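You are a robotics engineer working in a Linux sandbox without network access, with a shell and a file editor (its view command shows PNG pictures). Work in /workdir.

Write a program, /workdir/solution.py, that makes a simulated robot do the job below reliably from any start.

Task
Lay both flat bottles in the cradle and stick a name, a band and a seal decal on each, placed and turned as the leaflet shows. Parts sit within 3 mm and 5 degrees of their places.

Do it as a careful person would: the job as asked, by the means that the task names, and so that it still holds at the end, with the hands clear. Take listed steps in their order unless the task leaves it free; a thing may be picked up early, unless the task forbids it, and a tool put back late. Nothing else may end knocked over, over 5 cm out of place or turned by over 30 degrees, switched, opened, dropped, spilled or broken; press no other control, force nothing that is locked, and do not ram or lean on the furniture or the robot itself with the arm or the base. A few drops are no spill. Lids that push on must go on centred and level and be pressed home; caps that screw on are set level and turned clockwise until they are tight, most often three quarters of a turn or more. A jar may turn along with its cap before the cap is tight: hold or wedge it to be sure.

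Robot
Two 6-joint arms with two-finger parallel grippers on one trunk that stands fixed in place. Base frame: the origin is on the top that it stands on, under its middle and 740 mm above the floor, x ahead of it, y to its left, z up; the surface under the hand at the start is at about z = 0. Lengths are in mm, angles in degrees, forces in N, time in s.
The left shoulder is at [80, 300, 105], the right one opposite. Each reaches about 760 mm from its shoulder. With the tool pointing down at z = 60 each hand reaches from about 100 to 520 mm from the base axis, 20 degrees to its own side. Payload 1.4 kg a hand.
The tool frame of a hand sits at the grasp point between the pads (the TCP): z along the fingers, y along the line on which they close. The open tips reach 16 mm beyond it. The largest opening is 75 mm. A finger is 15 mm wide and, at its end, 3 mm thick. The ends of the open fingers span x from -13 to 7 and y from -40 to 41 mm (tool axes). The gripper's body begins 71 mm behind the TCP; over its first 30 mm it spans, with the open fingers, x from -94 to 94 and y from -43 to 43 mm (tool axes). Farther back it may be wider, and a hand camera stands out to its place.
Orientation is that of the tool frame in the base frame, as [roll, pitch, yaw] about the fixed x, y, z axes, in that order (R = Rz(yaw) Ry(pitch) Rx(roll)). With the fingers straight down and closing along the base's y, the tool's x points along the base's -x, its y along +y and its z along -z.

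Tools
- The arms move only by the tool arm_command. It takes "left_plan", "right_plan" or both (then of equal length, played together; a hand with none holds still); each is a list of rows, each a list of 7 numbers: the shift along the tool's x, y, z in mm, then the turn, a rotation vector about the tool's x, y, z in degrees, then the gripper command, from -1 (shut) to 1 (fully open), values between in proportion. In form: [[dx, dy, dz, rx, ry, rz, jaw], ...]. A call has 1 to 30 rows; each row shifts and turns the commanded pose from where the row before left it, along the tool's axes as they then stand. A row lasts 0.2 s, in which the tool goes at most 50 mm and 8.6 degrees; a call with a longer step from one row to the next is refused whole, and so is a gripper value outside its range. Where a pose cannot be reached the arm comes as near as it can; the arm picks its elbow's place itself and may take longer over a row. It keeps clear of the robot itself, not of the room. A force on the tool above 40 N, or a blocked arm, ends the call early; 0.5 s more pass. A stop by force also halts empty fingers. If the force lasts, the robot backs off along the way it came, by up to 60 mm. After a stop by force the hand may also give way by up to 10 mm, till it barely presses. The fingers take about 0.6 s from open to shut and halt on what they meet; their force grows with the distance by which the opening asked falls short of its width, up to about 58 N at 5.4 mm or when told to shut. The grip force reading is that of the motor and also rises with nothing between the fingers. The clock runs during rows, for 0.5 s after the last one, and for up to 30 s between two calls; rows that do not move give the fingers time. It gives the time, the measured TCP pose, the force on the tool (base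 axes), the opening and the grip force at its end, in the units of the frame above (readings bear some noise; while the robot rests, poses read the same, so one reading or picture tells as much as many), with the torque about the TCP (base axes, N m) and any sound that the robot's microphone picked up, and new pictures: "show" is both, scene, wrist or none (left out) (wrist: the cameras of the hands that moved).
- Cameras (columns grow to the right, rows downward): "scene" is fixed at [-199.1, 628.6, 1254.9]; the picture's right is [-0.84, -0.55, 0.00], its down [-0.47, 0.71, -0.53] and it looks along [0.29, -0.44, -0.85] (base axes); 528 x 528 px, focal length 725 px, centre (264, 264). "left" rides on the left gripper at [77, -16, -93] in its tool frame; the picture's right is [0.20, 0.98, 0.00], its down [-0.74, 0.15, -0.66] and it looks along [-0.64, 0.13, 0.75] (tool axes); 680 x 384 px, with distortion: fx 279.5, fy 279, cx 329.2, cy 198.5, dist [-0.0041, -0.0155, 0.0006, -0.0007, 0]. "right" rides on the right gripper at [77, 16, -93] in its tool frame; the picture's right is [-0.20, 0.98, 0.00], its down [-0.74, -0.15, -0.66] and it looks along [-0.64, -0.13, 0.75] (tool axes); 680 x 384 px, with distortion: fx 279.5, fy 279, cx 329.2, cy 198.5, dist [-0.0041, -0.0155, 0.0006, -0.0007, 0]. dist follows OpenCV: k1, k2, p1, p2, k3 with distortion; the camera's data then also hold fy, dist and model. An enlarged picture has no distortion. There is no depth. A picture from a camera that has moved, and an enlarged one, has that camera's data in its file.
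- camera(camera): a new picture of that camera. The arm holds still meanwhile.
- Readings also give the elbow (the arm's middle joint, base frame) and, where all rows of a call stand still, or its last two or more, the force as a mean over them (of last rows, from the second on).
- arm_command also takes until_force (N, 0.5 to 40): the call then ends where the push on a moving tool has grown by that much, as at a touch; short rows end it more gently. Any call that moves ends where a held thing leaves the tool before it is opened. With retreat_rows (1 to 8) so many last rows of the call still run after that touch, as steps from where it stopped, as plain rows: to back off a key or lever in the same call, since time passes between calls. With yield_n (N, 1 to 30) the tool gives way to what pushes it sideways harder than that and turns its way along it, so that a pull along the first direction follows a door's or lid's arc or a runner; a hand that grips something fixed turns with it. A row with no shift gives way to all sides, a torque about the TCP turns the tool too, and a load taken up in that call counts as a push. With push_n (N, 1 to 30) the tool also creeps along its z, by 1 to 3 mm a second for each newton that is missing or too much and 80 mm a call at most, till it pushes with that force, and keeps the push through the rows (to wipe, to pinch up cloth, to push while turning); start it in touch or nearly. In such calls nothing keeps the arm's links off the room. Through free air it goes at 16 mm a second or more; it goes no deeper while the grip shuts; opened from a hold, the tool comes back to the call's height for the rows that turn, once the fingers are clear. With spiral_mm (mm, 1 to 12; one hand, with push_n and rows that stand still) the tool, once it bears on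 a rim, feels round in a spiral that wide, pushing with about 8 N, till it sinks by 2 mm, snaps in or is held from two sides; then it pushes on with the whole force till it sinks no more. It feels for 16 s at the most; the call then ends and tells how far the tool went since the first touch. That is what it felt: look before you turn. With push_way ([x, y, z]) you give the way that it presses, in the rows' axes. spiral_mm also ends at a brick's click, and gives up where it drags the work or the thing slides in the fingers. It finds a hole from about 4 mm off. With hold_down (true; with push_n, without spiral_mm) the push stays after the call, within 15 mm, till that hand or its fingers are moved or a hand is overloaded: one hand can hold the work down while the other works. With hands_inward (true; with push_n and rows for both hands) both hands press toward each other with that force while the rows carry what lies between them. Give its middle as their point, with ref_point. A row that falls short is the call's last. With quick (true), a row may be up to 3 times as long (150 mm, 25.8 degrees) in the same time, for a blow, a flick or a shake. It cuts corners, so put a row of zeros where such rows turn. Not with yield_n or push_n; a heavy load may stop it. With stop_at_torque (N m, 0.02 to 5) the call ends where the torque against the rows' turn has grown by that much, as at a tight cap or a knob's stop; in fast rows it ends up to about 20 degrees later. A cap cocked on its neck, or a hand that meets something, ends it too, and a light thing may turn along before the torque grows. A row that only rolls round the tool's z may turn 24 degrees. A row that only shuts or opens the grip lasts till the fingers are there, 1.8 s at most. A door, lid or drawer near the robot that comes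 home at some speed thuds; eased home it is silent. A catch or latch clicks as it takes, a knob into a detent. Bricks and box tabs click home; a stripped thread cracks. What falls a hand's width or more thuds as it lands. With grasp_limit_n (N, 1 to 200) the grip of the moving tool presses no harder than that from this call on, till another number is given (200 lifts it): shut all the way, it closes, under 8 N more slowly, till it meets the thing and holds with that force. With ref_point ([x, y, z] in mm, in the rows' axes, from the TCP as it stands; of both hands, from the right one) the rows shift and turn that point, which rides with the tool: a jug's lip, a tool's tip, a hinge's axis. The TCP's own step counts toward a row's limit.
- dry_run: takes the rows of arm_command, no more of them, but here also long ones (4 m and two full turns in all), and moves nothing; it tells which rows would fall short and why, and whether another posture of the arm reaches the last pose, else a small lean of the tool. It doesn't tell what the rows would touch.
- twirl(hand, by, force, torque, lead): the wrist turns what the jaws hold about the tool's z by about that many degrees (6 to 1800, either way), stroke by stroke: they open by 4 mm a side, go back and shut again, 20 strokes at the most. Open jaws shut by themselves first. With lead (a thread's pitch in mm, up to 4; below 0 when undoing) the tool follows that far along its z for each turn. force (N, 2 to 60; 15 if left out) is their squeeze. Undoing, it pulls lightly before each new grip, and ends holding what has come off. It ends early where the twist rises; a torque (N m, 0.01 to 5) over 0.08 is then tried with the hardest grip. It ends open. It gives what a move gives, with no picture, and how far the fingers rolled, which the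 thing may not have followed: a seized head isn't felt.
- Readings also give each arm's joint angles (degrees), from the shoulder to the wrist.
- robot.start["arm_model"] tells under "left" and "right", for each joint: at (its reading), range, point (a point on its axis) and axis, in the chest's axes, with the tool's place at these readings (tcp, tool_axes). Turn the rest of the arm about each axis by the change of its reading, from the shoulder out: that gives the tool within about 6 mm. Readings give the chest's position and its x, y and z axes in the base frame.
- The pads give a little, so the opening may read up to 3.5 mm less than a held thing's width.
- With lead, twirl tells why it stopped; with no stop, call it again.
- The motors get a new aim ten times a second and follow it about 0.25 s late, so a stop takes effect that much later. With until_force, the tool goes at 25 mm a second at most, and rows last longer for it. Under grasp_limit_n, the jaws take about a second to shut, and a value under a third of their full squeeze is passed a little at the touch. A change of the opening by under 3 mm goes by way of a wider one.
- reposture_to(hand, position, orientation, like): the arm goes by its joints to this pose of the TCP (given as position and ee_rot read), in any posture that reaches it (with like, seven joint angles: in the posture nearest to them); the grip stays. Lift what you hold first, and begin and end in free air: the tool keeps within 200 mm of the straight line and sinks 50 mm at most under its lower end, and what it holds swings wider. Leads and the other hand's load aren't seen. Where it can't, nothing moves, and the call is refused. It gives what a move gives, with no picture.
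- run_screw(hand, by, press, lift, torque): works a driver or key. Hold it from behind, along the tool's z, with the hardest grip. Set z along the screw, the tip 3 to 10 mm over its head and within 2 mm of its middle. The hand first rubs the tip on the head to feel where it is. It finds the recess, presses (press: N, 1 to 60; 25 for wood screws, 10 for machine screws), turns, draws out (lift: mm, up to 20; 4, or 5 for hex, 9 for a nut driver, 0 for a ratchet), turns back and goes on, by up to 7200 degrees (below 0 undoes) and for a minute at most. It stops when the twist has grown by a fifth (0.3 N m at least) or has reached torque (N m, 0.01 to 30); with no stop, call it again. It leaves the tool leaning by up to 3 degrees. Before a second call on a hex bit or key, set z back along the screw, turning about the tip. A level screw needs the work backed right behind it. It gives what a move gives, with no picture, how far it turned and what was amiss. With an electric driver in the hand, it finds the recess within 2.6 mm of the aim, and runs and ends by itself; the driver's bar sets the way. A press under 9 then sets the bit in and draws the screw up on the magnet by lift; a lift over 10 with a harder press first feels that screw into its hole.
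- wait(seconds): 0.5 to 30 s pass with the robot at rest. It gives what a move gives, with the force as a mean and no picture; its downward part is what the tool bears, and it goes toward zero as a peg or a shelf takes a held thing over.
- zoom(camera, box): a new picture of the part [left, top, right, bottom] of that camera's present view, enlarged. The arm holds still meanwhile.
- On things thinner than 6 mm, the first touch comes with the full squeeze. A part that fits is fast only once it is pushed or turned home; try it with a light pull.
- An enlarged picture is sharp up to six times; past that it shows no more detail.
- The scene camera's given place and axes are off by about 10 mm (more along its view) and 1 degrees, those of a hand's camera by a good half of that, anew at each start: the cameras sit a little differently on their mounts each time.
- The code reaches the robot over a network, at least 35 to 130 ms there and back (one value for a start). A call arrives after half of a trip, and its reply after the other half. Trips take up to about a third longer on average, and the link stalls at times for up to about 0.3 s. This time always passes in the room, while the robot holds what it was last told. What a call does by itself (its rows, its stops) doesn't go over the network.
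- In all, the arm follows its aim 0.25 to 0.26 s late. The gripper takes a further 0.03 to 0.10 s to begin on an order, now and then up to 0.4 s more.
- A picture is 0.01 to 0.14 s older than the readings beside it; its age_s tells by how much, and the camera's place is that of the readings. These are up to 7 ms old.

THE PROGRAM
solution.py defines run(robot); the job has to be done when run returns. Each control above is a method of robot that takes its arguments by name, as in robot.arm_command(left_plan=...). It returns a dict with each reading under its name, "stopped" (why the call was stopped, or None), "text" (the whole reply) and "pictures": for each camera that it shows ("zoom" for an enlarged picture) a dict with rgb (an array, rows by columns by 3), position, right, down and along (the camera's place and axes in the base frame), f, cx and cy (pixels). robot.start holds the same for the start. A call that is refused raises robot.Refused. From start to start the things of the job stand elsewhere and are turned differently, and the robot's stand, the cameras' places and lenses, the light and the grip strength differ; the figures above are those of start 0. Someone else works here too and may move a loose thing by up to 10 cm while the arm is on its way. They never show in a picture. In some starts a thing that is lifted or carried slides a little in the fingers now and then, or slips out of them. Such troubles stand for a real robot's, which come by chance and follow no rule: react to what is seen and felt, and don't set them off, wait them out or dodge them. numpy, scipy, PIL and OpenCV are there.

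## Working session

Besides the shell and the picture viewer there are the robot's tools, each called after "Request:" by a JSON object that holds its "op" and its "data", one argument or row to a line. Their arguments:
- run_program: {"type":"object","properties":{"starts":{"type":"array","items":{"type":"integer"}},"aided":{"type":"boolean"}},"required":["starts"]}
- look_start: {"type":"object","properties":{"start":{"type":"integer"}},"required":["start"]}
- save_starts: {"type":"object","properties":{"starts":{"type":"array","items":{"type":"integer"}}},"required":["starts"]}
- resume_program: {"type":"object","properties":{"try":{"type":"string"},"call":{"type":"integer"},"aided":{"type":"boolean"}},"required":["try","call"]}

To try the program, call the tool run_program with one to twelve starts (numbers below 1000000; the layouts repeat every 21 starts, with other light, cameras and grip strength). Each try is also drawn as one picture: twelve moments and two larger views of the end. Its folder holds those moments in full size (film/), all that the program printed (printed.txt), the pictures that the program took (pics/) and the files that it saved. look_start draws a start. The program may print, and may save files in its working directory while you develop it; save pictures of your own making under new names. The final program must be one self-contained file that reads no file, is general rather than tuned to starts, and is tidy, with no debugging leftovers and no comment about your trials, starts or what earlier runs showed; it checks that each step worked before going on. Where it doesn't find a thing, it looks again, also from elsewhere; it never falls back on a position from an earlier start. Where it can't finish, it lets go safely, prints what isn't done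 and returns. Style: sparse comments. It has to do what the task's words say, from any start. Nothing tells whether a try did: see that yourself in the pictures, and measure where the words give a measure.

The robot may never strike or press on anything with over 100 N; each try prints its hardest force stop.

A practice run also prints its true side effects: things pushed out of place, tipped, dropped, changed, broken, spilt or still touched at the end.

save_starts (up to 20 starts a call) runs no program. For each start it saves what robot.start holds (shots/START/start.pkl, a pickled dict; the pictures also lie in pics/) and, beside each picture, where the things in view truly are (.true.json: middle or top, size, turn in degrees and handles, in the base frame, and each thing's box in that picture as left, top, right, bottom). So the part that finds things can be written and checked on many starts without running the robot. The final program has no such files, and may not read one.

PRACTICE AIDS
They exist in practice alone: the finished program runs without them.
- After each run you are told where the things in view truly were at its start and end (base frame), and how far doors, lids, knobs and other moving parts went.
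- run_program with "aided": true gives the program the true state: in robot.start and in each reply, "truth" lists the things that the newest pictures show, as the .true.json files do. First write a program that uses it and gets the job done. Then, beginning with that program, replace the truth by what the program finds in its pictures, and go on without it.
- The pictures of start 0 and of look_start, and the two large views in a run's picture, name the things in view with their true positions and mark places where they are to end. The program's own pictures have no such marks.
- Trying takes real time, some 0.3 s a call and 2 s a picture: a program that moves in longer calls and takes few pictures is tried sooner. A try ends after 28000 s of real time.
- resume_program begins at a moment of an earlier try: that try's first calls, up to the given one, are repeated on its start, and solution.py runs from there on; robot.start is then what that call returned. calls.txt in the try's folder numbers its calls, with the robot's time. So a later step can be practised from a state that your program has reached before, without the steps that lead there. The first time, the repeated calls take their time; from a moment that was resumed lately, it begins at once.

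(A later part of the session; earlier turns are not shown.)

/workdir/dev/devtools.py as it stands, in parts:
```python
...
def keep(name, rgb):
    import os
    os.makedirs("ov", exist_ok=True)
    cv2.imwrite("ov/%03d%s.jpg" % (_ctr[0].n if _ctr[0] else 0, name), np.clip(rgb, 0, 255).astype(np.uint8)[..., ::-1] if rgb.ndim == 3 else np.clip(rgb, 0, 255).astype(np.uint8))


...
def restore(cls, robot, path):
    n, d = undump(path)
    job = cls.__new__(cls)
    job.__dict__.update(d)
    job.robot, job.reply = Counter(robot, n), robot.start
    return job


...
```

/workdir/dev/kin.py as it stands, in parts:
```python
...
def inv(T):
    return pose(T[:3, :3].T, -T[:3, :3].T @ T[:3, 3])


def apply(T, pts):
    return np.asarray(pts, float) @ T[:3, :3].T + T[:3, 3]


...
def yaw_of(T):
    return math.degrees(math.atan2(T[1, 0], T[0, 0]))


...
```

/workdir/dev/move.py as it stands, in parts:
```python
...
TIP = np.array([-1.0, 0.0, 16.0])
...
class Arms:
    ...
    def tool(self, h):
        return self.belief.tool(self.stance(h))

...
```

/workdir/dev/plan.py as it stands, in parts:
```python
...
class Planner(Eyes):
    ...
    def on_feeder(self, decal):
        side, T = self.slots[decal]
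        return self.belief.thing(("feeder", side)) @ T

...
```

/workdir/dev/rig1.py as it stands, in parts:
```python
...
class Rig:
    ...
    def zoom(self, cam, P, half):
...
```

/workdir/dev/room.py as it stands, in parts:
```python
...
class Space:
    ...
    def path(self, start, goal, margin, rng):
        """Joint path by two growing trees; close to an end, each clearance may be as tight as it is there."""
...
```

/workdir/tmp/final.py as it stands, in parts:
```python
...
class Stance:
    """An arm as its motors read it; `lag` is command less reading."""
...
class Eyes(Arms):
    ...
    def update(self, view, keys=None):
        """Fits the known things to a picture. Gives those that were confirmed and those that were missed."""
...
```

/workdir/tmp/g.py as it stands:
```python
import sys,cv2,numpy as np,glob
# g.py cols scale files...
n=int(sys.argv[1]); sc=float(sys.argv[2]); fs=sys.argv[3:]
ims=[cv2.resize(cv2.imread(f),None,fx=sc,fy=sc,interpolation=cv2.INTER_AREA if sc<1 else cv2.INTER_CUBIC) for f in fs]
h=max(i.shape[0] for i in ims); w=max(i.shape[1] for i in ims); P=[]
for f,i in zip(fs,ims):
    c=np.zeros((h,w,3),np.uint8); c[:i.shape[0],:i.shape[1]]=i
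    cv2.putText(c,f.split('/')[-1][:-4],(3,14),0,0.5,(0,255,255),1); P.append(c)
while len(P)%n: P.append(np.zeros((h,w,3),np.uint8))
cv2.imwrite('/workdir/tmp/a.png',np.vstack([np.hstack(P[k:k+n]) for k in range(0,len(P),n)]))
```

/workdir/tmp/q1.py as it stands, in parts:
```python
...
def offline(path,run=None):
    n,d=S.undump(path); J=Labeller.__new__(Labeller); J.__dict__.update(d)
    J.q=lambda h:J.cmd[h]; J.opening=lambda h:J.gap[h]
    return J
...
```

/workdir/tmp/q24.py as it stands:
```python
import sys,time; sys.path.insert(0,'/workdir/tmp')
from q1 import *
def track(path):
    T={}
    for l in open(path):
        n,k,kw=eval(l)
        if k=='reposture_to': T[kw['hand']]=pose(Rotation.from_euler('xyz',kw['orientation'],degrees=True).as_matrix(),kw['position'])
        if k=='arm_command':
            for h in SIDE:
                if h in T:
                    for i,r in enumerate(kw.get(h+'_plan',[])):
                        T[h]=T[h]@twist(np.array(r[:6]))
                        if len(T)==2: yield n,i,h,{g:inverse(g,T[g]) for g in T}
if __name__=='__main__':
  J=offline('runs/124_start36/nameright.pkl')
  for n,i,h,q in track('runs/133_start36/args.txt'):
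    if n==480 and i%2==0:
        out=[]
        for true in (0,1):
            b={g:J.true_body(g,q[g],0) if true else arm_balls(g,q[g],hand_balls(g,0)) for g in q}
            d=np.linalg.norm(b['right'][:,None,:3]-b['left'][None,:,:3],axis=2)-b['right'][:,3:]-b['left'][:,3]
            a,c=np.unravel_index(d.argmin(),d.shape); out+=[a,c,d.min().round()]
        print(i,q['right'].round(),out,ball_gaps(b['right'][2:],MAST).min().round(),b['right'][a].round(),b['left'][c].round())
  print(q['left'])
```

```bash
cd /workdir; cat > tmp/q30.py <<'E'
import re,glob,sys,numpy as np,collections
rows=[]
for f in sorted(sum([glob.glob('runs/%s_start*/log.txt'%r) for r in sys.argv[1:]],[])):
    cur=None
    for l in open(f):
        m=re.match(r"(\d+) \('(\w+)', '(\w+)'\) .*Pinch\(hand='(\w+)', flip=(\d), skew=(-?\d+), pick=(\d+), lay=(\d+)\) (\S+)",l)
        if m: cur=dict(f=f[5:-8],n=int(m[1]),kind=m[2],h=m[4],flip=int(m[5]),skew=int(m[6]),pick=int(m[7]),lay=int(m[8]),st=0,relay=m[9]!='None'); rows.append(cur); continue
        if not cur: continue
        m=re.match(r"\d+ mend (\S+) (\S+) (\S+) (\S+) \[ *(\S+) +(\S+) *\]",l)
        if m: cur.update(score=float(m[1]),shove=float(m[2]),height=float(m[3]),depth=float(m[4]),dx=float(m[5]),dz=float(m[6])); continue
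        m=re.match(r"\d+ stand \[ *(\S+) +(\S+) *\] (\S+)",l)
        if m: cur.update(tx=float(m[1]),tz=float(m[2]),stand=float(m[3]),st=1); continue
        m=re.match(r"\d+ measure \w \S+ \S+ (\S+) \[ *(\S+) +(\S+) +(\S+) *\] (\S+)",l)
        if m and cur['st']==1: cur['st']=2; cur['left']=float(m[1]); continue
        if m and cur['st']==2 and float(m[1])>0.55 and 'x' not in cur and not cur['relay']: cur['x']=float(m[2]); cur['y']=float(m[3]); cur['t']=float(m[4])
        m=re.match(r"\d+ now \[ *(\S+) +(\S+) +(\S+) ",l)
        if m and 'nowx' not in cur: cur['nowx']=float(m[1]); cur['nowz']=float(m[3])
        if 'TROUBLE' in l and 'x' not in cur: cur.setdefault('tr',l.split(') ')[-1].strip()[:40])
R=[r for r in rows if r['st']>=1 and 'dz' in r]
if __name__=='__main__':
  print(len(R))
  for kind in ('name','band','seal'):
    K=[r for r in R if r['kind']==kind and 'x' in r and (r['score']<0.4 or r['shove']<2 and r['height']<3.5)]
    A=np.array([[r[k] for k in ('x','shove','dx','dz','tx','tz','stand','pick','lay','score')] for r in K])
    print(kind,len(K),'mean',A.mean(0).round(2),'sd',A.std(0).round(2)); print('   corr',np.corrcoef(A.T)[0].round(2))
  for r in R:
    if abs(r.get('x',9))>2.4 and not r['relay'] or 'tr' in r or r['dz']>1.55: print(*[(round(v,1) if isinstance(v,float) else v) if k in('f','n','kind','tr') else '%s=%s'%(k,round(v,1)) for k,v in r.items() if k not in('st','left','y','t','h','flip','relay')])
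E
python tmp/q30.py 139 140 | cut -c1-230; grep -n "DECALS = " -A6 dev/things.py; grep -n "def raised_fold" -A8 dev/*.py
```

```text
151
name 39 mean [-3.000e-02  4.900e-01  4.200e-01  8.300e-01 -6.830e+00  8.630e+00
  1.097e+01  4.410e+01  6.269e+01  7.900e-01] sd [0.99 1.21 1.53 2.8  0.92 1.72 1.18 6.69 4.65 0.19]
   corr [ 1.    0.12  0.6   0.58  0.44  0.44  0.31  0.41  0.05 -0.5 ]
band 41 mean [-0.38  0.65  0.15  0.69 -2.42  5.2   5.2  40.73 50.    0.66] sd [1.36 1.06 0.45 1.24 1.54 2.31 0.96 4.36 4.28 0.09]
   corr [ 1.   -0.02  0.    0.02 -0.04 -0.23 -0.34 -0.33  0.06 -0.1 ]
seal 38 mean [ 0.06  0.68  0.24  1.22 -2.74  3.96  4.7  41.18 51.58  0.63] sd [0.82 0.95 0.23 0.86 1.15 1.54 1.17 6.63 6.89 0.1 ]
   corr [ 1.    0.25  0.17  0.22  0.12  0.03 -0.09  0.01 -0.32  0.13]
139_start125 432 band skew=0 pick=40 lay=55 score=0.7 shove=1.6 height=1.2 depth=7.0 dx=0.6 dz=1.9 tx=-2.0 tz=7.6 stand=6.4 x=0.4
139_start125 681 seal skew=0 pick=40 lay=50 score=0.7 shove=1.8 height=0.0 depth=4.4 dx=0.3 dz=2.0 tx=-3.3 tz=3.7 stand=4.9 x=0.2
139_start126 326 band skew=0 pick=45 lay=50 score=0.7 shove=1.1 height=-0.2 depth=6.5 dx=0.5 dz=1.8 tx=-3.2 tz=5.8 stand=6.3 x=0.8 nowx=-1.1 nowz=0.3
139_start127 460 band skew=-15 pick=40 lay=50 score=0.7 shove=4.3 height=1.7 depth=5.3 dx=0.6 dz=3.0 tx=-1.6 tz=5.5 stand=9.4 x=-0.9
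139_start127 539 seal skew=0 pick=45 lay=60 score=0.8 shove=1.4 height=-0.1 depth=4.7 dx=0.5 dz=1.9 tx=-1.3 tz=2.9 stand=2.9 x=0.5
139_start128 389 band skew=0 pick=40 lay=50 score=0.4 shove=2.3 height=1.1 depth=6.8 dx=0.6 dz=2.2 tx=-2.3 tz=4.4 stand=4.6 x=1.6 nowx=0.0 nowz=1.6
139_start128 484 band skew=-15 pick=40 lay=50 score=0.6 shove=0.7 height=-0.3 depth=6.9 dx=0.6 dz=3.0 tx=1.0 tz=12.3 stand=7.1 x=-1.4 nowx=-1.1 nowz=0.5
139_start128 585 seal skew=0 pick=40 lay=50 score=0.7 shove=0.2 height=-0.2 depth=6.5 dx=0.3 dz=2.3 tx=0.6 tz=6.4 stand=3.6 x=0.5
139_start128 670 seal skew=-15 pick=35 lay=50 score=0.5 shove=1.5 height=-0.1 depth=7.1 dx=0.2 dz=2.9 tx=-0.3 tz=7.5 stand=4.5 x=0.3 nowx=0.6 nowz=0.8
139_start129 778 seal skew=-15 pick=35 lay=50 score=0.5 shove=2.0 height=-0.2 depth=5.2 dx=0.2 dz=1.7 tx=-1.8 tz=6.0 stand=7.5 x=-1.4
139_start130 286 name skew=0 pick=40 lay=65 score=0.8 shove=0.6 height=-0.1 depth=8.1 dx=0.1 dz=0.3 tx=-7.6 tz=8.2 stand=11.1 x=-2.5 nowx=-2.0 nowz=0.4
139_start130 638 seal skew=-15 pick=40 lay=50 score=0.6 shove=1.3 height=-0.2 depth=6.7 dx=0.3 dz=1.8 tx=-1.4 tz=7.1 stand=5.6 x=-0.7
139_start131 173 name skew=0 pick=50 lay=60 score=0.2 shove=2.0 height=0.0 depth=5.0 dx=1.2 dz=2.1 tx=-6.0 tz=11.3 stand=12.5 x=1.1
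139_start131 585 seal skew=0 pick=35 lay=50 score=0.7 shove=3.1 height=-0.2 depth=3.8 dx=0.3 dz=2.9 tx=-3.9 tz=5.6 stand=8.9 x=-3.8 nowx=-3.8 nowz=-1.4
139_start132 433 band skew=0 pick=35 lay=40 score=0.6 shove=0.8 height=1.2 depth=8.1 dx=0.3 dz=1.3 tx=-3.1 tz=3.1 stand=4.4 x=2.4 nowx=0.4 nowz=1.5
139_start133 367 band skew=30 pick=55 lay=45 score=0.8 shove=3.2 height=3.7 depth=4.7 dx=6.9 dz=14.9 tx=3.5 tz=23.4 stand=10.0
139_start133 431 band skew=0 pick=45 lay=50 score=0.6 shove=0.2 height=-0.3 depth=7.6 dx=0.1 dz=0.7 tx=-3.5 tz=4.2 stand=5.4 x=-2.9 nowx=-3.3 nowz=-0.7
139_start133 659 seal skew=-30 pick=40 lay=50 score=0.5 shove=-0.0 height=-0.2 depth=4.9 dx=0.2 dz=0.9 tx=-4.7 tz=3.8 stand=6.0 the left arm was stopped on its way x=-0.0
139_start133 734 seal skew=-15 pick=40 lay=50 score=0.7 shove=0.5 height=-0.2 depth=6.7 dx=0.3 dz=1.6 tx=-2.3 tz=2.8 stand=3.6 x=-1.0 nowx=-1.7 nowz=1.4
139_start135 326 name skew=0 pick=45 lay=70 score=0.7 shove=2.9 height=-0.3 depth=5.3 dx=1.0 dz=2.4 tx=-5.1 tz=11.6 stand=14.7 x=-1.7 nowx=-0.0 nowz=-1.1
139_start135 659 seal skew=0 pick=45 lay=50 score=0.7 shove=1.2 height=-0.3 depth=5.7 dx=0.4 dz=1.9 tx=-3.6 tz=4.6 stand=5.8 x=-1.1 nowx=-0.4 nowz=-0.2
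139_start135 779 seal skew=-15 pick=35 lay=50 score=0.5 shove=1.1 height=-0.1 depth=6.5 dx=0.2 dz=1.7 tx=-0.9 tz=4.8 stand=3.5 x=-0.4
139_start141 147 name skew=0 pick=35 lay=55 score=0.8 shove=2.1 height=0.0 depth=6.3 dx=0.5 dz=1.6 tx=-8.4 tz=8.1 stand=13.7 x=-1.7 nowx=-0.4 nowz=-0.4
139_start141 338 band skew=0 pick=35 lay=90 score=0.7 shove=3.4 height=0.0 depth=4.4 dx=0.4 dz=2.4 tx=-4.3 tz=6.1 stand=10.3 the right arm was stopped on its way x=-1.8 nowx=-2.2 nowz=-3.3
139_start141 425 band skew=0 pick=35 lay=60 score=0.6 shove=2.4 height=-0.1 depth=6.4 dx=0.4 dz=2.6 tx=-1.7 tz=7.4 stand=8.3 x=-1.9 nowx=-0.6 nowz=-1.3
139_start141 598 seal skew=0 pick=40 lay=80 score=0.7 shove=1.1 height=0.1 depth=6.1 dx=0.3 dz=1.6 tx=-1.9 tz=2.5 stand=3.1 x=-0.3 nowx=-0.7 nowz=1.2
140_start136 235 name skew=0 pick=40 lay=55 score=0.9 shove=2.4 height=-0.2 depth=6.7 dx=0.5 dz=1.6 tx=-5.6 tz=7.7 stand=13.3 x=-1.8 nowx=-1.1 nowz=-2.0
140_start136 580 seal skew=0 pick=40 lay=45 score=0.6 shove=2.3 height=-0.1 depth=5.3 dx=0.3 dz=2.3 tx=-1.1 tz=5.2 stand=7.4 x=-3.0 nowx=-1.9 nowz=-0.9
140_start136 671 seal skew=-15 pick=35 lay=50 score=0.5 shove=2.2 height=-0.3 depth=6.4 dx=0.2 dz=2.2 tx=-1.1 tz=3.3 stand=6.3 x=-2.0 nowx=-1.4 nowz=-1.2
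140_start137 305 name skew=0 pick=55 lay=65 score=0.2 shove=2.0 height=0.0 depth=4.9 dx=1.3 dz=1.9 tx=-5.2 tz=12.0 stand=12.8 x=1.3
140_start137 385 name skew=0 pick=40 lay=60 score=0.8 shove=1.7 height=-0.2 depth=7.1 dx=0.5 dz=1.6 tx=-7.3 tz=7.1 stand=10.2 x=-0.7 nowx=-0.2 nowz=0.8
140_start137 490 band skew=0 pick=45 lay=55 score=0.7 shove=1.5 height=-0.3 depth=6.8 dx=0.7 dz=2.3 tx=-2.3 tz=5.5 stand=5.5 x=-0.2 nowx=-0.3 nowz=-0.5
140_start138 251 name skew=0 pick=40 lay=65 score=0.9 shove=2.0 height=-0.2 depth=7.4 dx=0.6 dz=1.7 tx=-7.5 tz=7.7 stand=12.6 x=-4.2 nowx=-2.4 nowz=-1.3
140_start138 430 band skew=0 pick=30 lay=55 score=0.7 shove=2.6 height=-0.3 depth=5.9 dx=0.3 dz=2.2 tx=-3.4 tz=3.4 stand=8.8 x=-4.8 nowx=-3.3 nowz=-2.1
140_start138 541 seal skew=15 pick=40 lay=50 score=0.6 shove=0.8 height=0.1 depth=7.6 dx=0.3 dz=1.6 tx=-2.5 tz=2.4 stand=3.5 the decal can't be seen on the bottle x=0.0
140_start139 176 name skew=0 pick=40 lay=70 score=0.8 shove=3.0 height=-0.3 depth=5.3 dx=0.6 dz=1.8 tx=-7.1 tz=10.3 stand=14.7 x=-1.6 nowx=-2.0 nowz=-3.0
140_start139 360 band skew=0 pick=40 lay=55 score=0.6 shove=4.1 height=-0.3 depth=3.5 dx=0.7 dz=4.2 tx=-4.4 tz=5.4 stand=11.2 x=-6.5 nowx=-4.3 nowz=-5.1
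140_start139 455 band skew=0 pick=40 lay=40 score=0.7 shove=1.4 height=-0.2 depth=6.7 dx=0.4 dz=1.9 tx=-1.6 tz=6.1 stand=5.2 x=-2.6 nowx=-1.2 nowz=-0.7
140_start139 640 seal skew=0 pick=50 lay=50 score=0.7 shove=1.1 height=-0.1 depth=4.7 dx=0.6 dz=1.8 tx=-3.8 tz=5.8 stand=6.9 x=1.3 nowx=-0.0 nowz=0.8
140_start140 182 name skew=0 pick=40 lay=65 score=0.7 shove=2.3 height=-0.3 depth=6.8 dx=0.7 dz=2.0 tx=-7.5 tz=8.2 stand=13.2 x=-2.7 nowx=-1.5 nowz=-1.5
140_start140 281 name skew=0 pick=40 lay=55 score=0.4 shove=2.5 height=8.2 depth=5.1 dx=2.9 dz=16.6 tx=-4.6 tz=24.4 stand=14.9 x=0.4
140_start140 525 seal skew=0 pick=45 lay=50 score=0.6 shove=3.5 height=-0.3 depth=2.9 dx=0.6 dz=2.6 tx=-2.4 tz=6.9 stand=9.8 x=-1.9 nowx=-1.4 nowz=-1.3
140_start140 614 seal skew=0 pick=40 lay=40 score=0.7 shove=2.9 height=-0.2 depth=3.3 dx=0.4 dz=3.0 tx=-3.8 tz=5.4 stand=9.4 x=-2.5 nowx=-0.5 nowz=-0.7
140_start143 359 band skew=0 pick=50 lay=50 score=0.4 shove=3.7 height=1.3 depth=3.0 dx=1.5 dz=3.8 tx=-2.9 tz=6.9 stand=7.1 x=-3.3 nowx=-3.5 nowz=-1.5
140_start143 597 seal skew=15 pick=40 lay=50 score=0.6 shove=1.0 height=0.0 depth=5.2 dx=0.3 dz=1.7 tx=-3.4 tz=3.7 stand=5.0 x=-0.4
140_start143 680 seal skew=0 pick=45 lay=50 score=0.7 shove=2.0 height=-0.2 depth=4.8 dx=0.7 dz=3.6 tx=-2.3 tz=5.1 stand=7.9 x=-1.6 nowx=-1.6 nowz=-0.4
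140_start144 226 name skew=0 pick=40 lay=60 score=0.8 shove=-2.2 height=4.9 depth=12.3 dx=3.2 dz=10.9 tx=-3.2 tz=18.0 stand=7.7 x=0.8
140_start145 252 name skew=0 pick=40 lay=65 score=0.7 shove=2.4 height=-0.3 depth=6.3 dx=0.7 dz=2.0 tx=-8.4 tz=8.1 stand=13.7 x=-3.3 nowx=-2.4 nowz=-2.8
140_start145 607 seal skew=0 pick=40 lay=50 score=0.6 shove=2.9 height=-0.3 depth=4.4 dx=0.3 dz=1.8 tx=-3.5 tz=4.8 stand=8.3 x=-3.0 nowx=-0.7 nowz=-2.6
140_start146 461 band skew=0 pick=40 lay=55 score=0.6 shove=2.7 height=2.9 depth=6.5 dx=0.4 dz=0.7 tx=-2.3 tz=6.5 stand=8.2 x=-2.6 nowx=-2.0 nowz=-2.8
140_start146 632 seal skew=0 pick=40 lay=50 score=0.6 shove=2.3 height=-0.3 depth=4.9 dx=0.4 dz=2.8 tx=-3.8 tz=4.0 stand=7.8 x=-1.4 nowx=-1.1 nowz=-2.3
140_start146 717 seal skew=0 pick=50 lay=50 score=0.7 shove=1.7 height=-0.0 depth=4.5 dx=0.8 dz=2.5 tx=-3.3 tz=5.7 stand=6.5 x=1.5 nowx=0.3 nowz=0.5
140_start154 203 name skew=0 pick=55 lay=65 score=0.4 shove=1.0 height=5.3 depth=8.3 dx=9.3 dz=17.0 tx=-5.3 tz=11.6 stand=12.5 the decal stayed on the feeder x=3.4
140_start154 447 band skew=30 pick=55 lay=45 score=0.7 shove=0.9 height=3.6 depth=8.1 dx=6.4 dz=13.2 tx=4.8 tz=19.2 stand=6.6
140_start154 843 seal skew=-15 pick=40 lay=50 score=0.6 shove=1.4 height=-0.1 depth=5.6 dx=0.3 dz=1.7 tx=-1.4 tz=3.8 stand=3.5 x=0.8
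140_start162 357 band skew=30 pick=45 lay=45 score=0.8 shove=1.5 height=-0.1 depth=5.0 dx=0.6 dz=1.9 tx=-2.5 tz=8.7 stand=7.9
140_start162 523 band skew=0 pick=35 lay=50 score=0.7 shove=1.2 height=-0.2 depth=7.3 dx=0.3 dz=1.9 tx=-3.1 tz=3.7 stand=4.7 x=3.0 nowx=-0.8 nowz=1.5
140_start162 693 seal skew=0 pick=40 lay=50 score=0.6 shove=1.5 height=-0.3 depth=5.6 dx=0.3 dz=2.2 tx=-1.7 tz=3.0 stand=3.2 x=0.8 nowx=-0.3 nowz=1.6
140_start162 782 seal skew=-15 pick=35 lay=50 score=0.5 shove=1.7 height=-0.2 depth=5.9 dx=0.2 dz=2.0 tx=-1.9 tz=2.1 stand=2.8 x=1.4 nowx=0.6 nowz=1.7
12:DECALS = {"name": Decal(60.0, 22.0, (-32.5, 3.0), -21.0, 0.0, 20.0, 70),
13-          "band": Decal(44.0, 22.0, (-38.5, 44.0), -67.0, -90.0, 14.7, 55),
14-          "seal": Decal(38.0, 32.0, (-38.5, -42.0), 30.0, -90.0, 12.7, 55)}
15-FINGER = np.array([(5, 0, 16), (5, 1.8, 16), (-7, 2, 16), (-7, 0, 16),
16-                   (7, 0, -6), (7, 5.1, -6), (-19.4, 5.8, -6), (-19.4, -1.3, -6)])
17-# cuts across the bottle's body: place along it, half width, half height, radius of the corners
18-BOTTLE_CUTS = [(-87, 25.4, 13.7, 4.5), (-86, 28.1, 16.3, 6.2), (-84, 28.6, 17, 6.8), (51.3, 28.6, 17, 6.8),
dev/prints.py:19:def raised_fold(kind, height):
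dev/prints.py-20-    """How far a decal's fold moves, along it and up, as the middle third lifts it to a height."""
dev/prints.py-21-    third = DECALS[kind].flap
dev/prints.py-22-    return np.array([third - math.sqrt(max(third ** 2 - height ** 2, 0)), height])
dev/prints.py-23-
dev/prints.py-24-
dev/prints.py-25-def relief(img):
dev/prints.py-26-    return cv2.GaussianBlur(img, (0, 0), 0.35 * FINE) - cv2.GaussianBlur(img, (0, 0), 1.8 * FINE)
dev/prints.py-27-
```

```bash
cd /workdir; ls runs/140_start138/ov | awk '{n=substr($0,1,3)+0; if (n>=545 && n<=566) print}' | tr '\n' ' '; cat runs/140_start138/calls.txt | sed -n 552,562p; python tmp/g.py 2 0.8 runs/140_start138/pics/545_zoom.png runs/140_start138/pics/550_right.png runs/140_start138/ov/552.jpg runs/140_start138/ov/561.jpg
```

```text
546.jpg 548.jpg 552.jpg 555match.jpg 563.jpg 564.jpg 566.jpg 552 948.5 s camera
553 949.8 s arm_command
554 951.4 s arm_command
555 951.5 s zoom
556 953.6 s arm_command
557 954.4 s arm_command
558 957.8 s arm_command
559 957.9 s zoom
560 963.1 s arm_command
561 963.9 s reposture_to
562 969.2 s arm_command[ WARN:0@0.048] global loadsave.cpp:275 findDecoder imread_('runs/140_start138/ov/561.jpg'): can't open/read file: check file path/integrity
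Traceback (most recent call last):
  File "/workdir/tmp/g.py", line 4, in <module>
    ims=[cv2.resize(cv2.imread(f),None,fx=sc,fy=sc,interpolation=cv2.INTER_AREA if sc<1 else cv2.INTER_CUBIC) for f in fs]
         ~~~~~~~~~~^^^^^^^^^^^^^^^^^^^^^^^^^^^^^^^^^^^^^^^^^^^^^^^^^^^^^^^^^^^^^^^^^^^^^^^^^^^^^^^^^^^^^^^^^^
cv2.error: OpenCV(4.12.0) /io/opencv/modules/imgproc/src/resize.cpp:4208: error: (-215:Assertion failed) !ssize.empty() in function 'resize'
```

```bash
cd /workdir; python tmp/g.py 2 0.9 runs/140_start138/pics/545_zoom.png runs/140_start138/ov/555match.jpg runs/140_start138/ov/552.jpg runs/140_start138/ov/563.jpg runs/140_start138/pics/565_right.png runs/140_start138/pics/566_zoom.png; ls runs/140_start138/pics | wc -l;  ls runs/140_start138/pics | tail -30 | tr '\n' ' '; cat dev/prints.py
```

```text
614
939_right.json 939_right.png 940_zoom.json 940_zoom.png 941_zoom.json 941_zoom.png 943_right.json 943_right.png 951_left.json 951_left.png 953_left.json 953_left.png 956_left.json 956_left.png 966_left.json 966_left.png 973_left.json 973_left.png 977_right.json 977_right.png 978_zoom.json 978_zoom.png 984_left.json 984_left.png 987_left.json 987_left.png 989_left.json 989_left.png 998_zoom.json 998_zoom.png 

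# ---------------------------------------------------------------- finding a decal by its gold print

FINE = 3.0  # cells to the mm


def cells(a, b):
    x, y = np.meshgrid(np.arange(-round(a * FINE), round(a * FINE) + 1), np.arange(-round(b * FINE), round(b * FINE) + 1))
    return np.dstack([x, y, 0 * x]) / FINE


def within(kind, p, margin):
    a, b = DECALS[kind].length / 2, DECALS[kind].width / 2
    x, y = np.abs(p[..., 0]), np.abs(p[..., 1])
    return (x * b + y * a - a * b) / math.hypot(a, b) < margin if kind == "seal" else np.maximum(x - a, y - b) < margin


def raised_fold(kind, height):
    """How far a decal's fold moves, along it and up, as the middle third lifts it to a height."""
    third = DECALS[kind].flap
    return np.array([third - math.sqrt(max(third ** 2 - height ** 2, 0)), height])


def relief(img):
    return cv2.GaussianBlur(img, (0, 0), 0.35 * FINE) - cv2.GaussianBlur(img, (0, 0), 1.8 * FINE)


def gold_at(view, T, p):
    """The gold in a picture at points of a frame, and which of them are in sight."""
    uv = view.pixel(apply(T, p))
    return sample(colour_map(view, "gold"), uv), view.inside(uv) & (sample(view.mask, uv) < 0.5)


class Print:
    """A decal's look, taken from a picture in which its pose T is known."""

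    def __init__(self, kind, view, T):
        self.kind, self.p = kind, cells(DECALS[kind].length / 2 + 3, DECALS[kind].width / 2 + 3)
        gold, seen = gold_at(view, T, self.p)
        inside = within(kind, self.p, 0.2)
        self.look = relief(gold * inside)
        self.quality = float(self.look[within(kind, self.p, -1)].std() * seen[inside].all())
        keep("print", 128 + 4 * self.look)

    def find(self, view, T, reach=9.0, held=False):
        """How well the print is seen near the pose T, its (x, y, turn) there, and the height of a held one's fold.

        Of a held decal the far third lies flat, the middle third rises to the fold, and the flap doesn't count."""
        d = DECALS[self.kind]
        used = within(self.kind, self.p, 2) & (self.p[..., 0] > (1.5 - d.flap / 2 if held else -99))
        rise = np.clip(0.5 - self.p[..., :1] / d.flap, 0, 1.2) * held
        field = cells(self.p[-1, -1, 0] + reach, self.p[-1, -1, 1] + reach)
        look, best = (self.look * used).astype(np.float32), (0.0, np.zeros(4))
        for turn in 2.4 * np.arange(-int(min(reach, 20) * 0.7), min(reach, 20) * 0.7):
            gold, seen = gold_at(view, T @ flat_pose(0, 0, turn), field)
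            img = relief(gold) * seen
            power = cv2.matchTemplate(img * img, used.astype(np.float32), cv2.TM_CCORR) + 0.5 * used.sum()
            score = cv2.matchTemplate(img, look, cv2.TM_CCORR) / np.sqrt(power * (look ** 2).sum())
            j, i = np.unravel_index(np.argmax(score), score.shape)
            if score[j, i] > best[0]:
                shift = rot("z", turn)[:2, :2] @ (np.array([i, j]) / FINE - reach)
                best = float(score[j, i]), np.r_[shift, turn, 1.0]

        def misfit(v):
            gold, seen = gold_at(view, T @ flat_pose(*v[:3]), self.p + rise * np.insert(raised_fold(self.kind, v[3]), 1, 0))
            img = (relief(gold) * seen)[used]
            return np.r_[img / (np.linalg.norm(img) + 1e-6) - look[used] / np.linalg.norm(look), 0.04 * min(v[3] - 1, 3)]

        if best[0] < 0.25:
            return best[0], np.zeros(3), 0.0
        v = best[1]
        if held:
            v[3] = min(np.arange(0, 0.8 * d.flap, 0.7), key=lambda height: (misfit(np.r_[v[:3], height])[:-1] ** 2).sum())
        for _ in range(8):
            J = np.array([(misfit(v + e) - misfit(v - e)) / 0.3 for e in 0.15 * np.eye(4)]).T
            v = v - np.clip(1.5 * np.linalg.lstsq(J, misfit(v), rcond=None)[0], -1, 1)
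            v[3] = max(v[3], -0.3)
        keep("match", np.vstack([128 + 4 * relief(gold_at(view, T @ flat_pose(*v[:3]), self.p + rise * np.insert(raised_fold(self.kind, v[3]), 1, 0))[0]), 128 + 4 * look]))
        return float(1 - (misfit(v)[:-1] ** 2).sum() / 2), v[:3], float(v[3])
```

View /workdir/tmp/a.png

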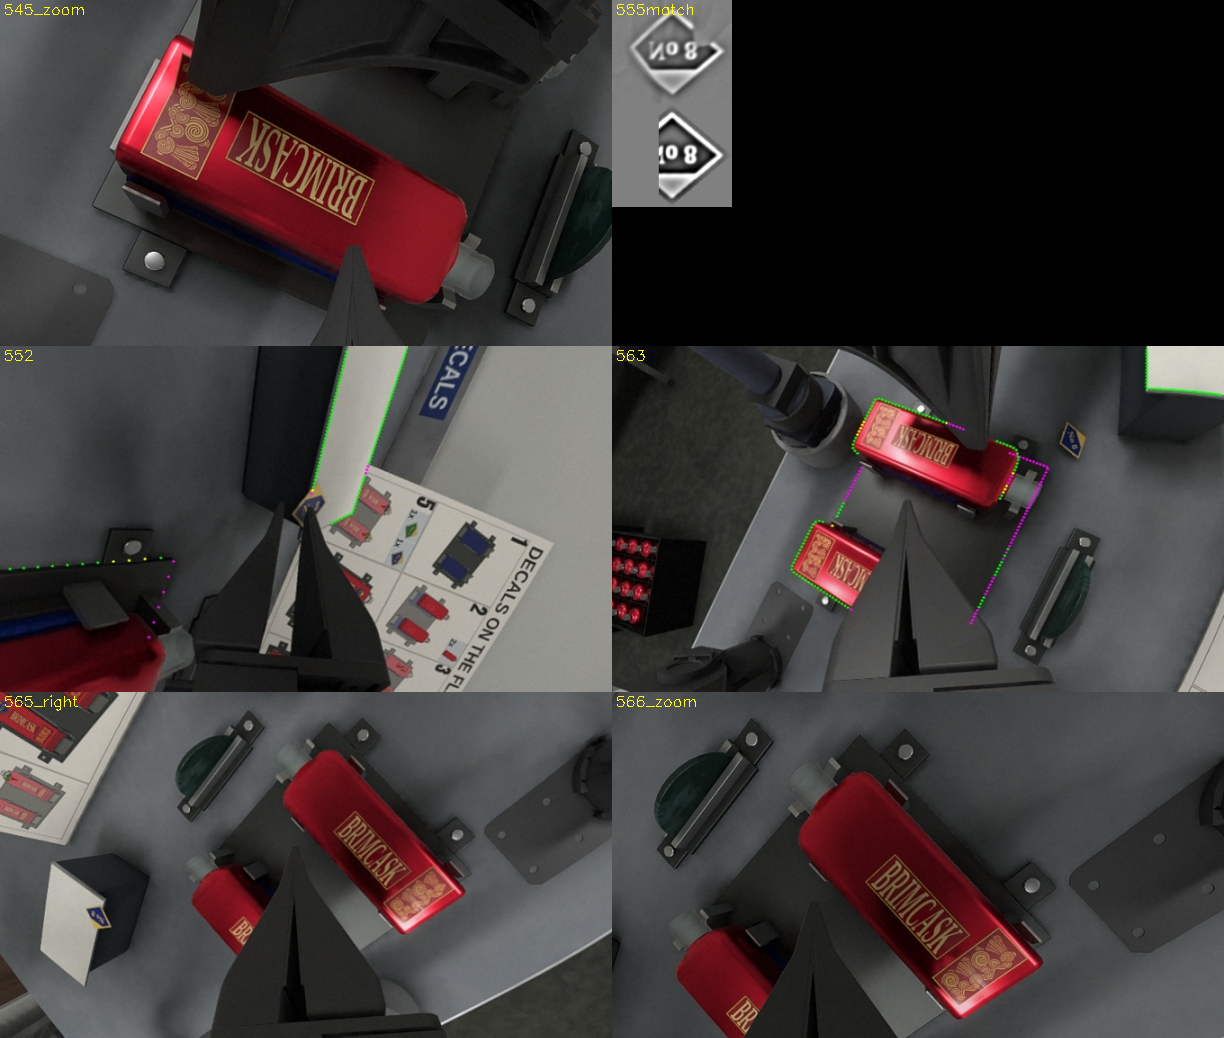

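```bash
cd /workdir; cat runs/140_start138/pics/545_zoom.json | tr -d '\n ' | cut -c1-400; echo; ls runs/140_start138/pics/*.png | sed 's/.*\///' | awk '{n=substr($0,1,3)+0; if (n>=560 && n<=640) print}' | tr '\n' ' '; echo; grep -n "camera\|zoom" runs/140_start138/calls.txt | awk -F: '{print NR": "$2}' | awk '$2>=536 && $2<=582' | tr '\n' ';'; ls runs/140_start138/pics/*.png | wc -l; grep -c "camera\|zoom" runs/140_start138/calls.txt
```

```text
{"position":[135.8,-195.9,265.4],"right":[0.8971,0.3388,0.2834],"down":[0.3612,-0.932,-0.0293],"along":[0.2542,0.1286,-0.9585],"f":524.5,"cx":395.4,"cy":325.0,"age_s":0.043}

565_right.png 566_zoom.png 570_right.png 589_right.png 592_right.png 593_zoom.png 598_left.png 600_left.png 604_left.png 607_zoom.png 611_zoom.png 615_right.png 616_left.png 618_left.png 621_left.png 632_zoom.png 633_zoom.png 635_right.png 636_zoom.png 637_zoom.png 639_right.png 640_zoom.png 
122: 538 924.5 s camera;123: 540 927.6 s camera;124: 541 927.9 s zoom;125: 546 942.8 s camera;126: 548 944.4 s camera;127: 552 948.5 s camera;128: 555 951.5 s zoom;129: 559 957.9 s zoom;130: 563 969.3 s camera;131: 564 969.6 s camera;132: 566 971.5 s camera;133: 569 975.9 s camera;134: 579 988.1 s zoom;135: 580 988.4 s zoom;136: 582 991.1 s camera;307
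304
```

```bash
cd /workdir; ls runs/140_start138/pics/*.png | sort -t/ -k4 -n | sed -n '130,134p'; ls runs/140_start138/pics/*.png | sed 's/.*\///' | sort -n | sed -n '130,134p' | tr '\n' ' '; python tmp/g.py 2 0.9 $(ls runs/140_start138/pics/*.png | sed 's/.*\///' | sort -n | sed -n '131,134p' | sed 's/^/runs\/140_start138\/pics\//')
```

```text
runs/140_start138/pics/604_left.png
runs/140_start138/pics/607_zoom.png
runs/140_start138/pics/611_zoom.png
runs/140_start138/pics/615_right.png
runs/140_start138/pics/616_left.png
604_left.png 607_zoom.png 611_zoom.png 615_right.png 616_left.png 
```

View /workdir/tmp/a.png

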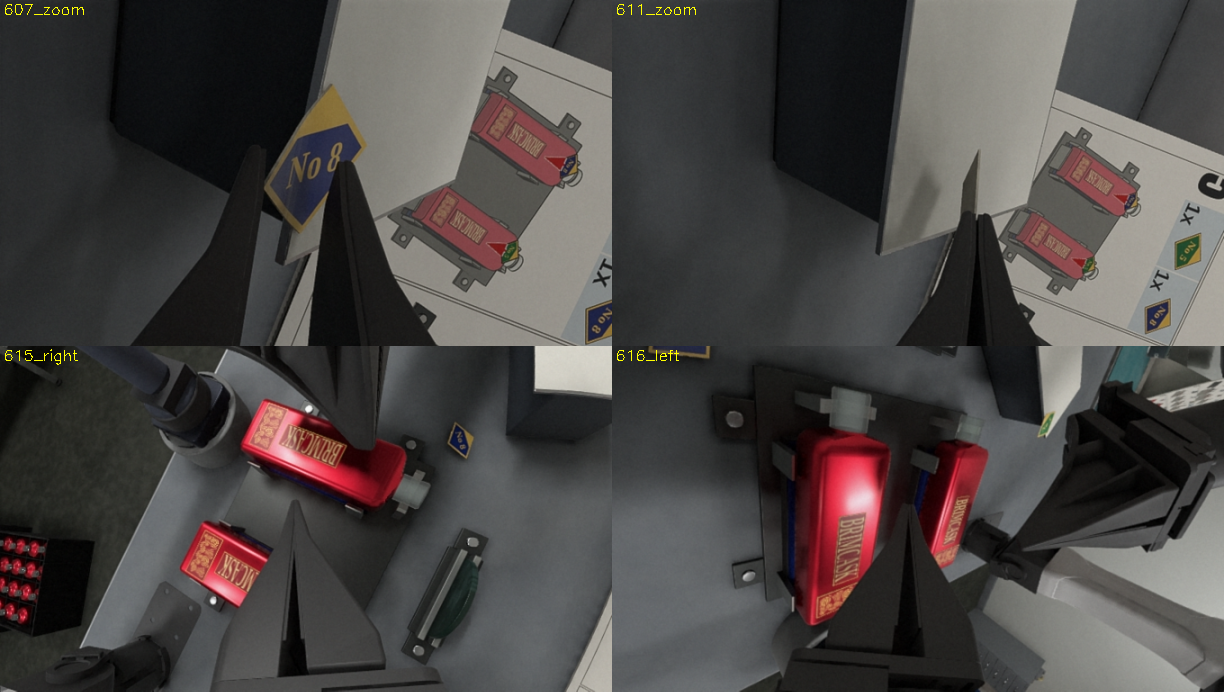

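```bash
cd /workdir; cat > tmp/q31.py <<'E'
import sys; sys.path.insert(0,'/workdir/tmp')
from q24 import *
np.set_printoptions(precision=1,suppress=True,linewidth=200)
J=offline('runs/140_start138/bandright.pkl')
F=J.on_feeder(('seal','left')); print(F[:3,3],yaw_of(F))
for n,i,h,q in track('runs/140_start138/args.txt'):
    if n in (558,560) and (n==560 or i%4==0):
        T=J.belief.tool(Stance(h,q[h])); 
        print(n,i+1,q[h],'tip',apply(T,TIP),'in F',apply(inv(F)@T,TIP),'z',(inv(F)@T)[:3,2].round(2)*10)
E
python tmp/q31.py | cut -c1-200; grep "^(56[01]," runs/140_start138/args.txt | cut -c1-700; sed -n 80,140p dev/devtools.py; cat go.sh mk.sh
```

```text
[282.7 125.   75.3] 18.196733530065256
558 1 [ 67.5  20.6 103.2  74.3 140.1   9.9] tip [276.5 123.4  86.4] in F [-6.4  0.4 11.1] z [ 7.4  2.5 -6.2]
558 5 [ 67.5  19.8 101.9  75.8 140.2   9.7] tip [277.3 122.3  95.7] in F [-6.  -0.9 20.4] z [ 7.5  2.5 -6.2]
558 9 [ 67.   19.2 100.8  77.4 140.2   9.4] tip [279.  123.7 104. ] in F [-4.  -0.1 28.7] z [ 7.4  2.5 -6.2]
558 13 [ 67.   18.5  98.9  79.9 140.3   9.3] tip [278.8 123.8 116.1] in F [-4.1 -0.  40.8] z [ 7.4  2.5 -6.2]
560 1 [ 67.7  18.4  98.   76.1 142.3   9.3] tip [287.1 107.2 117.5] in F [ -1.4 -18.4  42.2] z [ 7.7  1.9 -6. ]
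560 2 [ 68.4  18.4  97.   72.3 144.3   9.3] tip [294.8  90.6 120.5] in F [  0.7 -36.5  45.2] z [ 8.   1.2 -5.9]
560 3 [ 68.9  15.2  99.6  68.9 141.5   2.2] tip [290.   89.3 120.4] in F [ -4.3 -36.2  45.1] z [ 7.7  0.8 -6.3]
560 4 [ 69.4  12.1 102.2  65.6 138.7  -4.9] tip [285.6  87.  120.2] in F [ -9.1 -37.1  44.9] z [ 7.5  0.3 -6.7]
560 5 [ 69.9   8.9 104.9  62.1 135.9 -12.1] tip [281.7  83.8 120.1] in F [-13.9 -38.9  44.8] z [ 7.1 -0.3 -7. ]
560 6 [ 70.4   5.8 107.5  58.8 133.1 -19.2] tip [278.   79.6 120.2] in F [-18.7 -41.7  44.9] z [ 6.8 -0.9 -7.3]
560 7 [ 71.    2.6 110.1  55.4 130.3 -26.3] tip [274.4  74.4 120.6] in F [-23.7 -45.5  45.3] z [ 6.4 -1.5 -7.5]
560 8 [ 71.5  -0.5 112.7  52.  127.5 -33.4] tip [270.8  68.3 121.5] in F [-29.  -50.2  46.2] z [ 6.  -2.2 -7.7]
560 9 [ 72.   -3.7 115.4  48.6 124.7 -40.5] tip [267.   61.5 122.9] in F [-34.7 -55.5  47.6] z [ 5.6 -2.9 -7.8]
560 10 [ 72.3  -6.2 118.1  45.7 121.6 -47.1] tip [262.3  56.6 119.8] in F [-40.8 -58.6  44.5] z [ 5.1 -3.4 -7.9]
560 11 [ 72.6  -8.7 120.9  42.9 118.4 -53.8] tip [257.2  51.2 117.1] in F [-47.3 -62.2  41.8] z [ 4.7 -3.8 -8. ]
560 12 [ 72.9 -11.3 123.7  40.1 115.3 -60.4] tip [251.6  45.2 114.9] in F [-54.5 -66.2  39.6] z [ 4.1 -4.3 -8. ]
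560 13 [ 73.2 -13.8 126.5  37.2 112.2 -67. ] tip [245.4  38.5 113.2] in F [-62.5 -70.5  37.9] z [ 3.6 -4.8 -8. ]
560 14 [ 73.5 -16.4 129.4  34.4 109.1 -73.7] tip [238.5  31.5 112.2] in F [-71.2 -75.   36.9] z [ 3.1 -5.3 -7.9]
560 15 [ 73.9 -18.9 132.2  31.6 106.  -80.3] tip [230.8  24.3 111.8] in F [-80.8 -79.5  36.5] z [ 2.5 -5.7 -7.8]
560 16 [ 74.2 -21.4 135.   28.7 102.8 -87. ] tip [222.3  17.1 112.3] in F [-91.2 -83.7  37. ] z [ 1.9 -6.1 -7.7]
560 17 [ 74.5 -24.  137.8  25.9  99.7 -93.6] tip [212.9   9.9 113.5] in F [-102.3  -87.6   38.2] z [ 1.3 -6.5 -7.5]
560 18 [  74.8  -26.5  140.6   23.1   96.6 -100.2] tip [202.5   3.1 115.4] in F [-114.3  -90.8   40.1] z [ 0.7 -6.9 -7.2]
560 19 [  74.6  -26.1  142.    22.3   95.  -101.9] tip [198.4   3.5 104.8] in F [-118.   -89.2   29.5] z [ 0.5 -6.7 -7.4]
560 20 [  74.6  -26.1  142.    22.3   95.  -102. ] tip [198.2   3.5 104.3] in F [-118.2  -89.1   29. ] z [ 0.5 -6.7 -7.4]
560 21 [  74.6  -26.1  142.    22.3   95.  -102. ] tip [198.2   3.5 104.3] in F [-118.2  -89.1   29. ] z [ 0.5 -6.7 -7.4]
(560, 'arm_command', {'left_plan': [[-16.8, 2.5, -3.4, -1.61, -3.81, -3.31, -1.0], [-16.8, 2.5, -3.5, -1.58, -3.68, -3.43, -1.0], [1.6, -2.2, -3.6, 3.02, -2.49, 4.28, -1.0], [0.3, -2.4, -3.5, 2.72, -2.98, 4.43, -1.0], [-0.9, -2.5, -3.2, 2.34, -3.43, 4.56, -1.0], [-2.2, -2.3, -3.2, 1.9, -3.81, 4.72, -1.0], [-3.5, -2.0, -3.1, 1.41, -4.13, 4.87, -1.0], [-4.8, -1.4, -3.1, 0.87, -4.38, 5.03, -1.0], [-5.8, -0.7, -3.1, 0.28, -4.55, 5.18, -1.0], [-5.1, -4.0, 0.1, 0.73, -3.91, 5.48, -1.0], [-6.1, -3.3, 0.2, 0.24, -4.01, 5.59, -1.0], [-7.1, -2.5, 0.1, -0.26, -4.04, 5.73, -1.0], [-8.1, -1.6, 0.2, -0.76, -4.03, 5.85, -1.0], [-8.8, -0.5, -0.0, -1.26, -3.92, 5.98, -1.0], [-9.5, 0.6, -0.1, -1.73, -3.78, 6.
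(561, 'reposture_to', {'hand': 'left', 'position': [199.0, 12.0, 119.0], 'orientation': [139.3, -11.6, 9.7], 'like': [74.54684363597578, -26.064951001235944, 0.0, 142.0323849441497, 22.228715702227817, 94.95124404339629, -101.96024690096172]})
            self.truth = r.get("truth") or self.truth
            for line in r.get("text", "").split("\n"):
                if k in ("arm_command", "reposture_to") and line.strip() and not re.match(r"t:|left_|right_|chest |(left|right) joints allow", line):
                    note("TEXT", line[:200])
            return r
        return f


def checkpoint(job, name):
    job.reply = job.robot.wait(seconds=0.5)
    d = {k: v for k, v in job.__dict__.items() if k not in ("robot", "reply")}
    dump(name, (job.robot.n, d))
    note("CHECKPOINT", name, job.robot.n, "t", job.reply["t"])


def snapshot(job, name, *extra):
    if NOSNAP:
        return
    d = {k: v for k, v in job.__dict__.items() if k not in ("robot", "reply")}
    dump("%s_%d" % (name, job.robot.n), (job.robot.n, dict(d, extra=extra)))


def restore(cls, robot, path):
    n, d = undump(path)
    job = cls.__new__(cls)
    job.__dict__.update(d)
    job.robot, job.reply = Counter(robot, n), robot.start
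    return job


def truth(job, word):
    return [(t["name"][:10], t["centre"], t["yaw"], t["tilt"]) for t in job.robot.truth if word in t["name"] and "carton" not in t["name"]]


def relative(job, decal):
    """True offset of a decal from its place on the bottle, in the decal's axes."""
    T = job.robot.truth
    b = [t for t in T if "bottle" in t["name"]]
    d = [t for t in T if decal[0] in t["name"] and "carton" not in t["name"]]
    if not b or not d:
        return None
    P = job.on_bottle(decal)[:2, 3]
    b, d = (min(l, key=lambda t: np.linalg.norm(t["centre"][:2] - P)) for l in (b, d))
    D = inv(flat_pose(*b["centre"][:2], b["yaw"] + 90) @ flat_pose(DECALS[decal[0]].along, 0, DECALS[decal[0]].turn)) @ flat_pose(*d["centre"][:2], d["yaw"] + 90 * (decal[0] == "name"))
    return (D[:2, 3].round(1).tolist(), round(yaw_of(D)), d["centre"][2], d["tilt"]) if np.linalg.norm(D[:2, 3]) < 40 else None


np.set_printoptions(precision=2, suppress=True, linewidth=170)
NOSNAP=[]
cd /workdir; sed 's/^def run(/def run0(/' tmp/exp0.py | cat tmp/common.py - > tmp/exp.py
cat >> tmp/exp.py <<'F'
def run(robot):
    import traceback
    try: run0(robot)
    except Exception as e:
        print('EXC',repr(e)[:200],[(f.name,f.lineno) for f in traceback.extract_tb(e.__traceback__)][-4:])
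F
sh mk.sh; python -c "import solution"
cd /workdir; for f in kin room cam edge things prints belief move eyes plan scout bottles feeders decals $EXTRA devtools; do cat dev/$f.py; done > solution.py; cat tmp/exp.py >> solution.py; python -m pyflakes solution.py 2>/dev/null | head
```

```bash
cd /workdir; cat > tmp/exp0.py <<'E'
def run(robot):
    J=restore(Labeller,robot,'/workdir/runs/140_start138/bandright.pkl'); R=J.robot; R.n=559
    rows=[eval(l)[2]['left_plan'] for l in open('/workdir/runs/140_start138/args.txt') if l.startswith('(560,')][0]
    def show(tag):
        p=R.zoom(camera='left',box=[250,120,420,216]); keep(tag,p['pictures']['zoom']['rgb'])
        print(tag,p.get('t'),[(t['centre'],t['size'],t['yaw'],t['tilt']) for t in R.truth if 'blue seal' in t['name']])
    show('a')
    r=R.wait(seconds=3); print(r['left_finger_gap'],r['left_gripper_force']); show('b')
    for k in range(0,12,2):
        r=R.arm_command(left_plan=rows[k:k+2]); print(r['stopped'],r['left_finger_gap'],r['left_gripper_force']); show('c%d'%k)
E
sh go.sh
```

```text
(no output)
```

Request:
{"op": "resume_program", "data": {
  "try": "140_start138",
  "call": 559,
  "aided": true
}}

```text
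start 138: the program ran to its end; ended at 968 s after 15 calls; force stops 0; side effects: none; picture: runs/141_start138/film.png
truly, at the start (base frame, mm): flat red bottle middle [271.0, 341.0, 17.0], turned -68.0 degrees; band decal middle [255.0, 206.0, 75.0], turned 18.0 degrees; name decal middle [273.0, 169.0, 75.0], turned -72.0 degrees; blue seal decal middle [282.0, 124.0, 75.0], turned 18.0 degrees; flat red bottle middle [115.0, -485.0, 17.0], turned -79.0 degrees; band decal middle [268.0, -185.0, 75.0], turned 9.0 degrees; name decal middle [281.0, -224.0, 75.0], turned -81.0 degrees; green seal decal middle [282.0, -270.0, 75.0], turned 9.0 degrees; decal feeder middle [313.0, -222.0, 38.0], turned -81.0 degrees; decal feeder middle [305.0, 176.0, 38.0], turned -72.0 degrees; name decal carton middle [560.0, -390.0, 35.0], turned -87.0 degrees; decal squeegee middle [315.0, -60.0, 30.0], turned -90.0 degrees; leaflet middle [530.0, -24.0, 133.0], turned -89.0 degrees; seal decal carton middle [550.0, -565.0, 35.0], turned -95.0 degrees
truly, at the end (base frame, mm): flat red bottle middle [167.0, 8.0, 43.0], turned -90.0 degrees; band decal middle [100.0, 10.0, 60.0], turned -90.0 degrees; name decal middle [147.0, 8.0, 60.0], turned -90.0 degrees; blue seal decal middle [272.0, 70.0, 5.0], turned 27.0 degrees; flat red bottle middle [168.0, -127.0, 43.0], turned -90.0 degrees; band decal middle [100.0, -128.0, 60.0], turned -90.0 degrees; name decal middle [148.0, -126.0, 60.0], turned -90.0 degrees; green seal decal middle [265.0, -229.0, 75.0], turned -35.0 degrees; decal squeegee middle [315.0, -60.0, 30.0], turned -90.0 degrees; decal feeder middle [305.0, 176.0, 38.0], turned -72.0 degrees; leaflet middle [530.0, -24.0, 133.0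], turned -89.0 degrees; decal feeder middle [320.0, -216.0, 38.0], turned -125.0 degrees; seal decal carton middle [550.0, -565.0, 35.0], turned -95.0 degrees; name decal carton middle [560.0, -390.0, 35.0], turned -87.0 degrees
a None [([285.0, 125.0, 98.0], [38.0, 32.0, 0.0], 18.0, 42)]
0.6 0.1
b None [([285.0, 125.0, 99.0], [38.0, 32.0, 0.0], 18.0, 42)]
None 0.6 0.0
c0 None [([302.0, 99.0, 106.0], [38.0, 32.0, 0.0], 14.0, 39)]
None 0.6 0.1
c2 None [([297.0, 92.0, 109.0], [38.0, 32.0, 0.0], 8.0, 44)]
None 0.6 0.0
c4 None [([290.0, 83.0, 107.0], [38.0, 32.0, 0.0], -2.0, 52)]
None 0.6 0.1
c6 None [([272.0, 70.0, 5.0], [38.0, 32.0, 0.0], 27.0, 17)]
None 0.6 0.1
c8 None [([272.0, 70.0, 5.0], [38.0, 32.0, 0.0], 27.0, 17)]
None 0.6 0.0
c10 None [([272.0, 70.0, 5.0], [38.0, 32.0, 0.0], 27.0, 17)]
```

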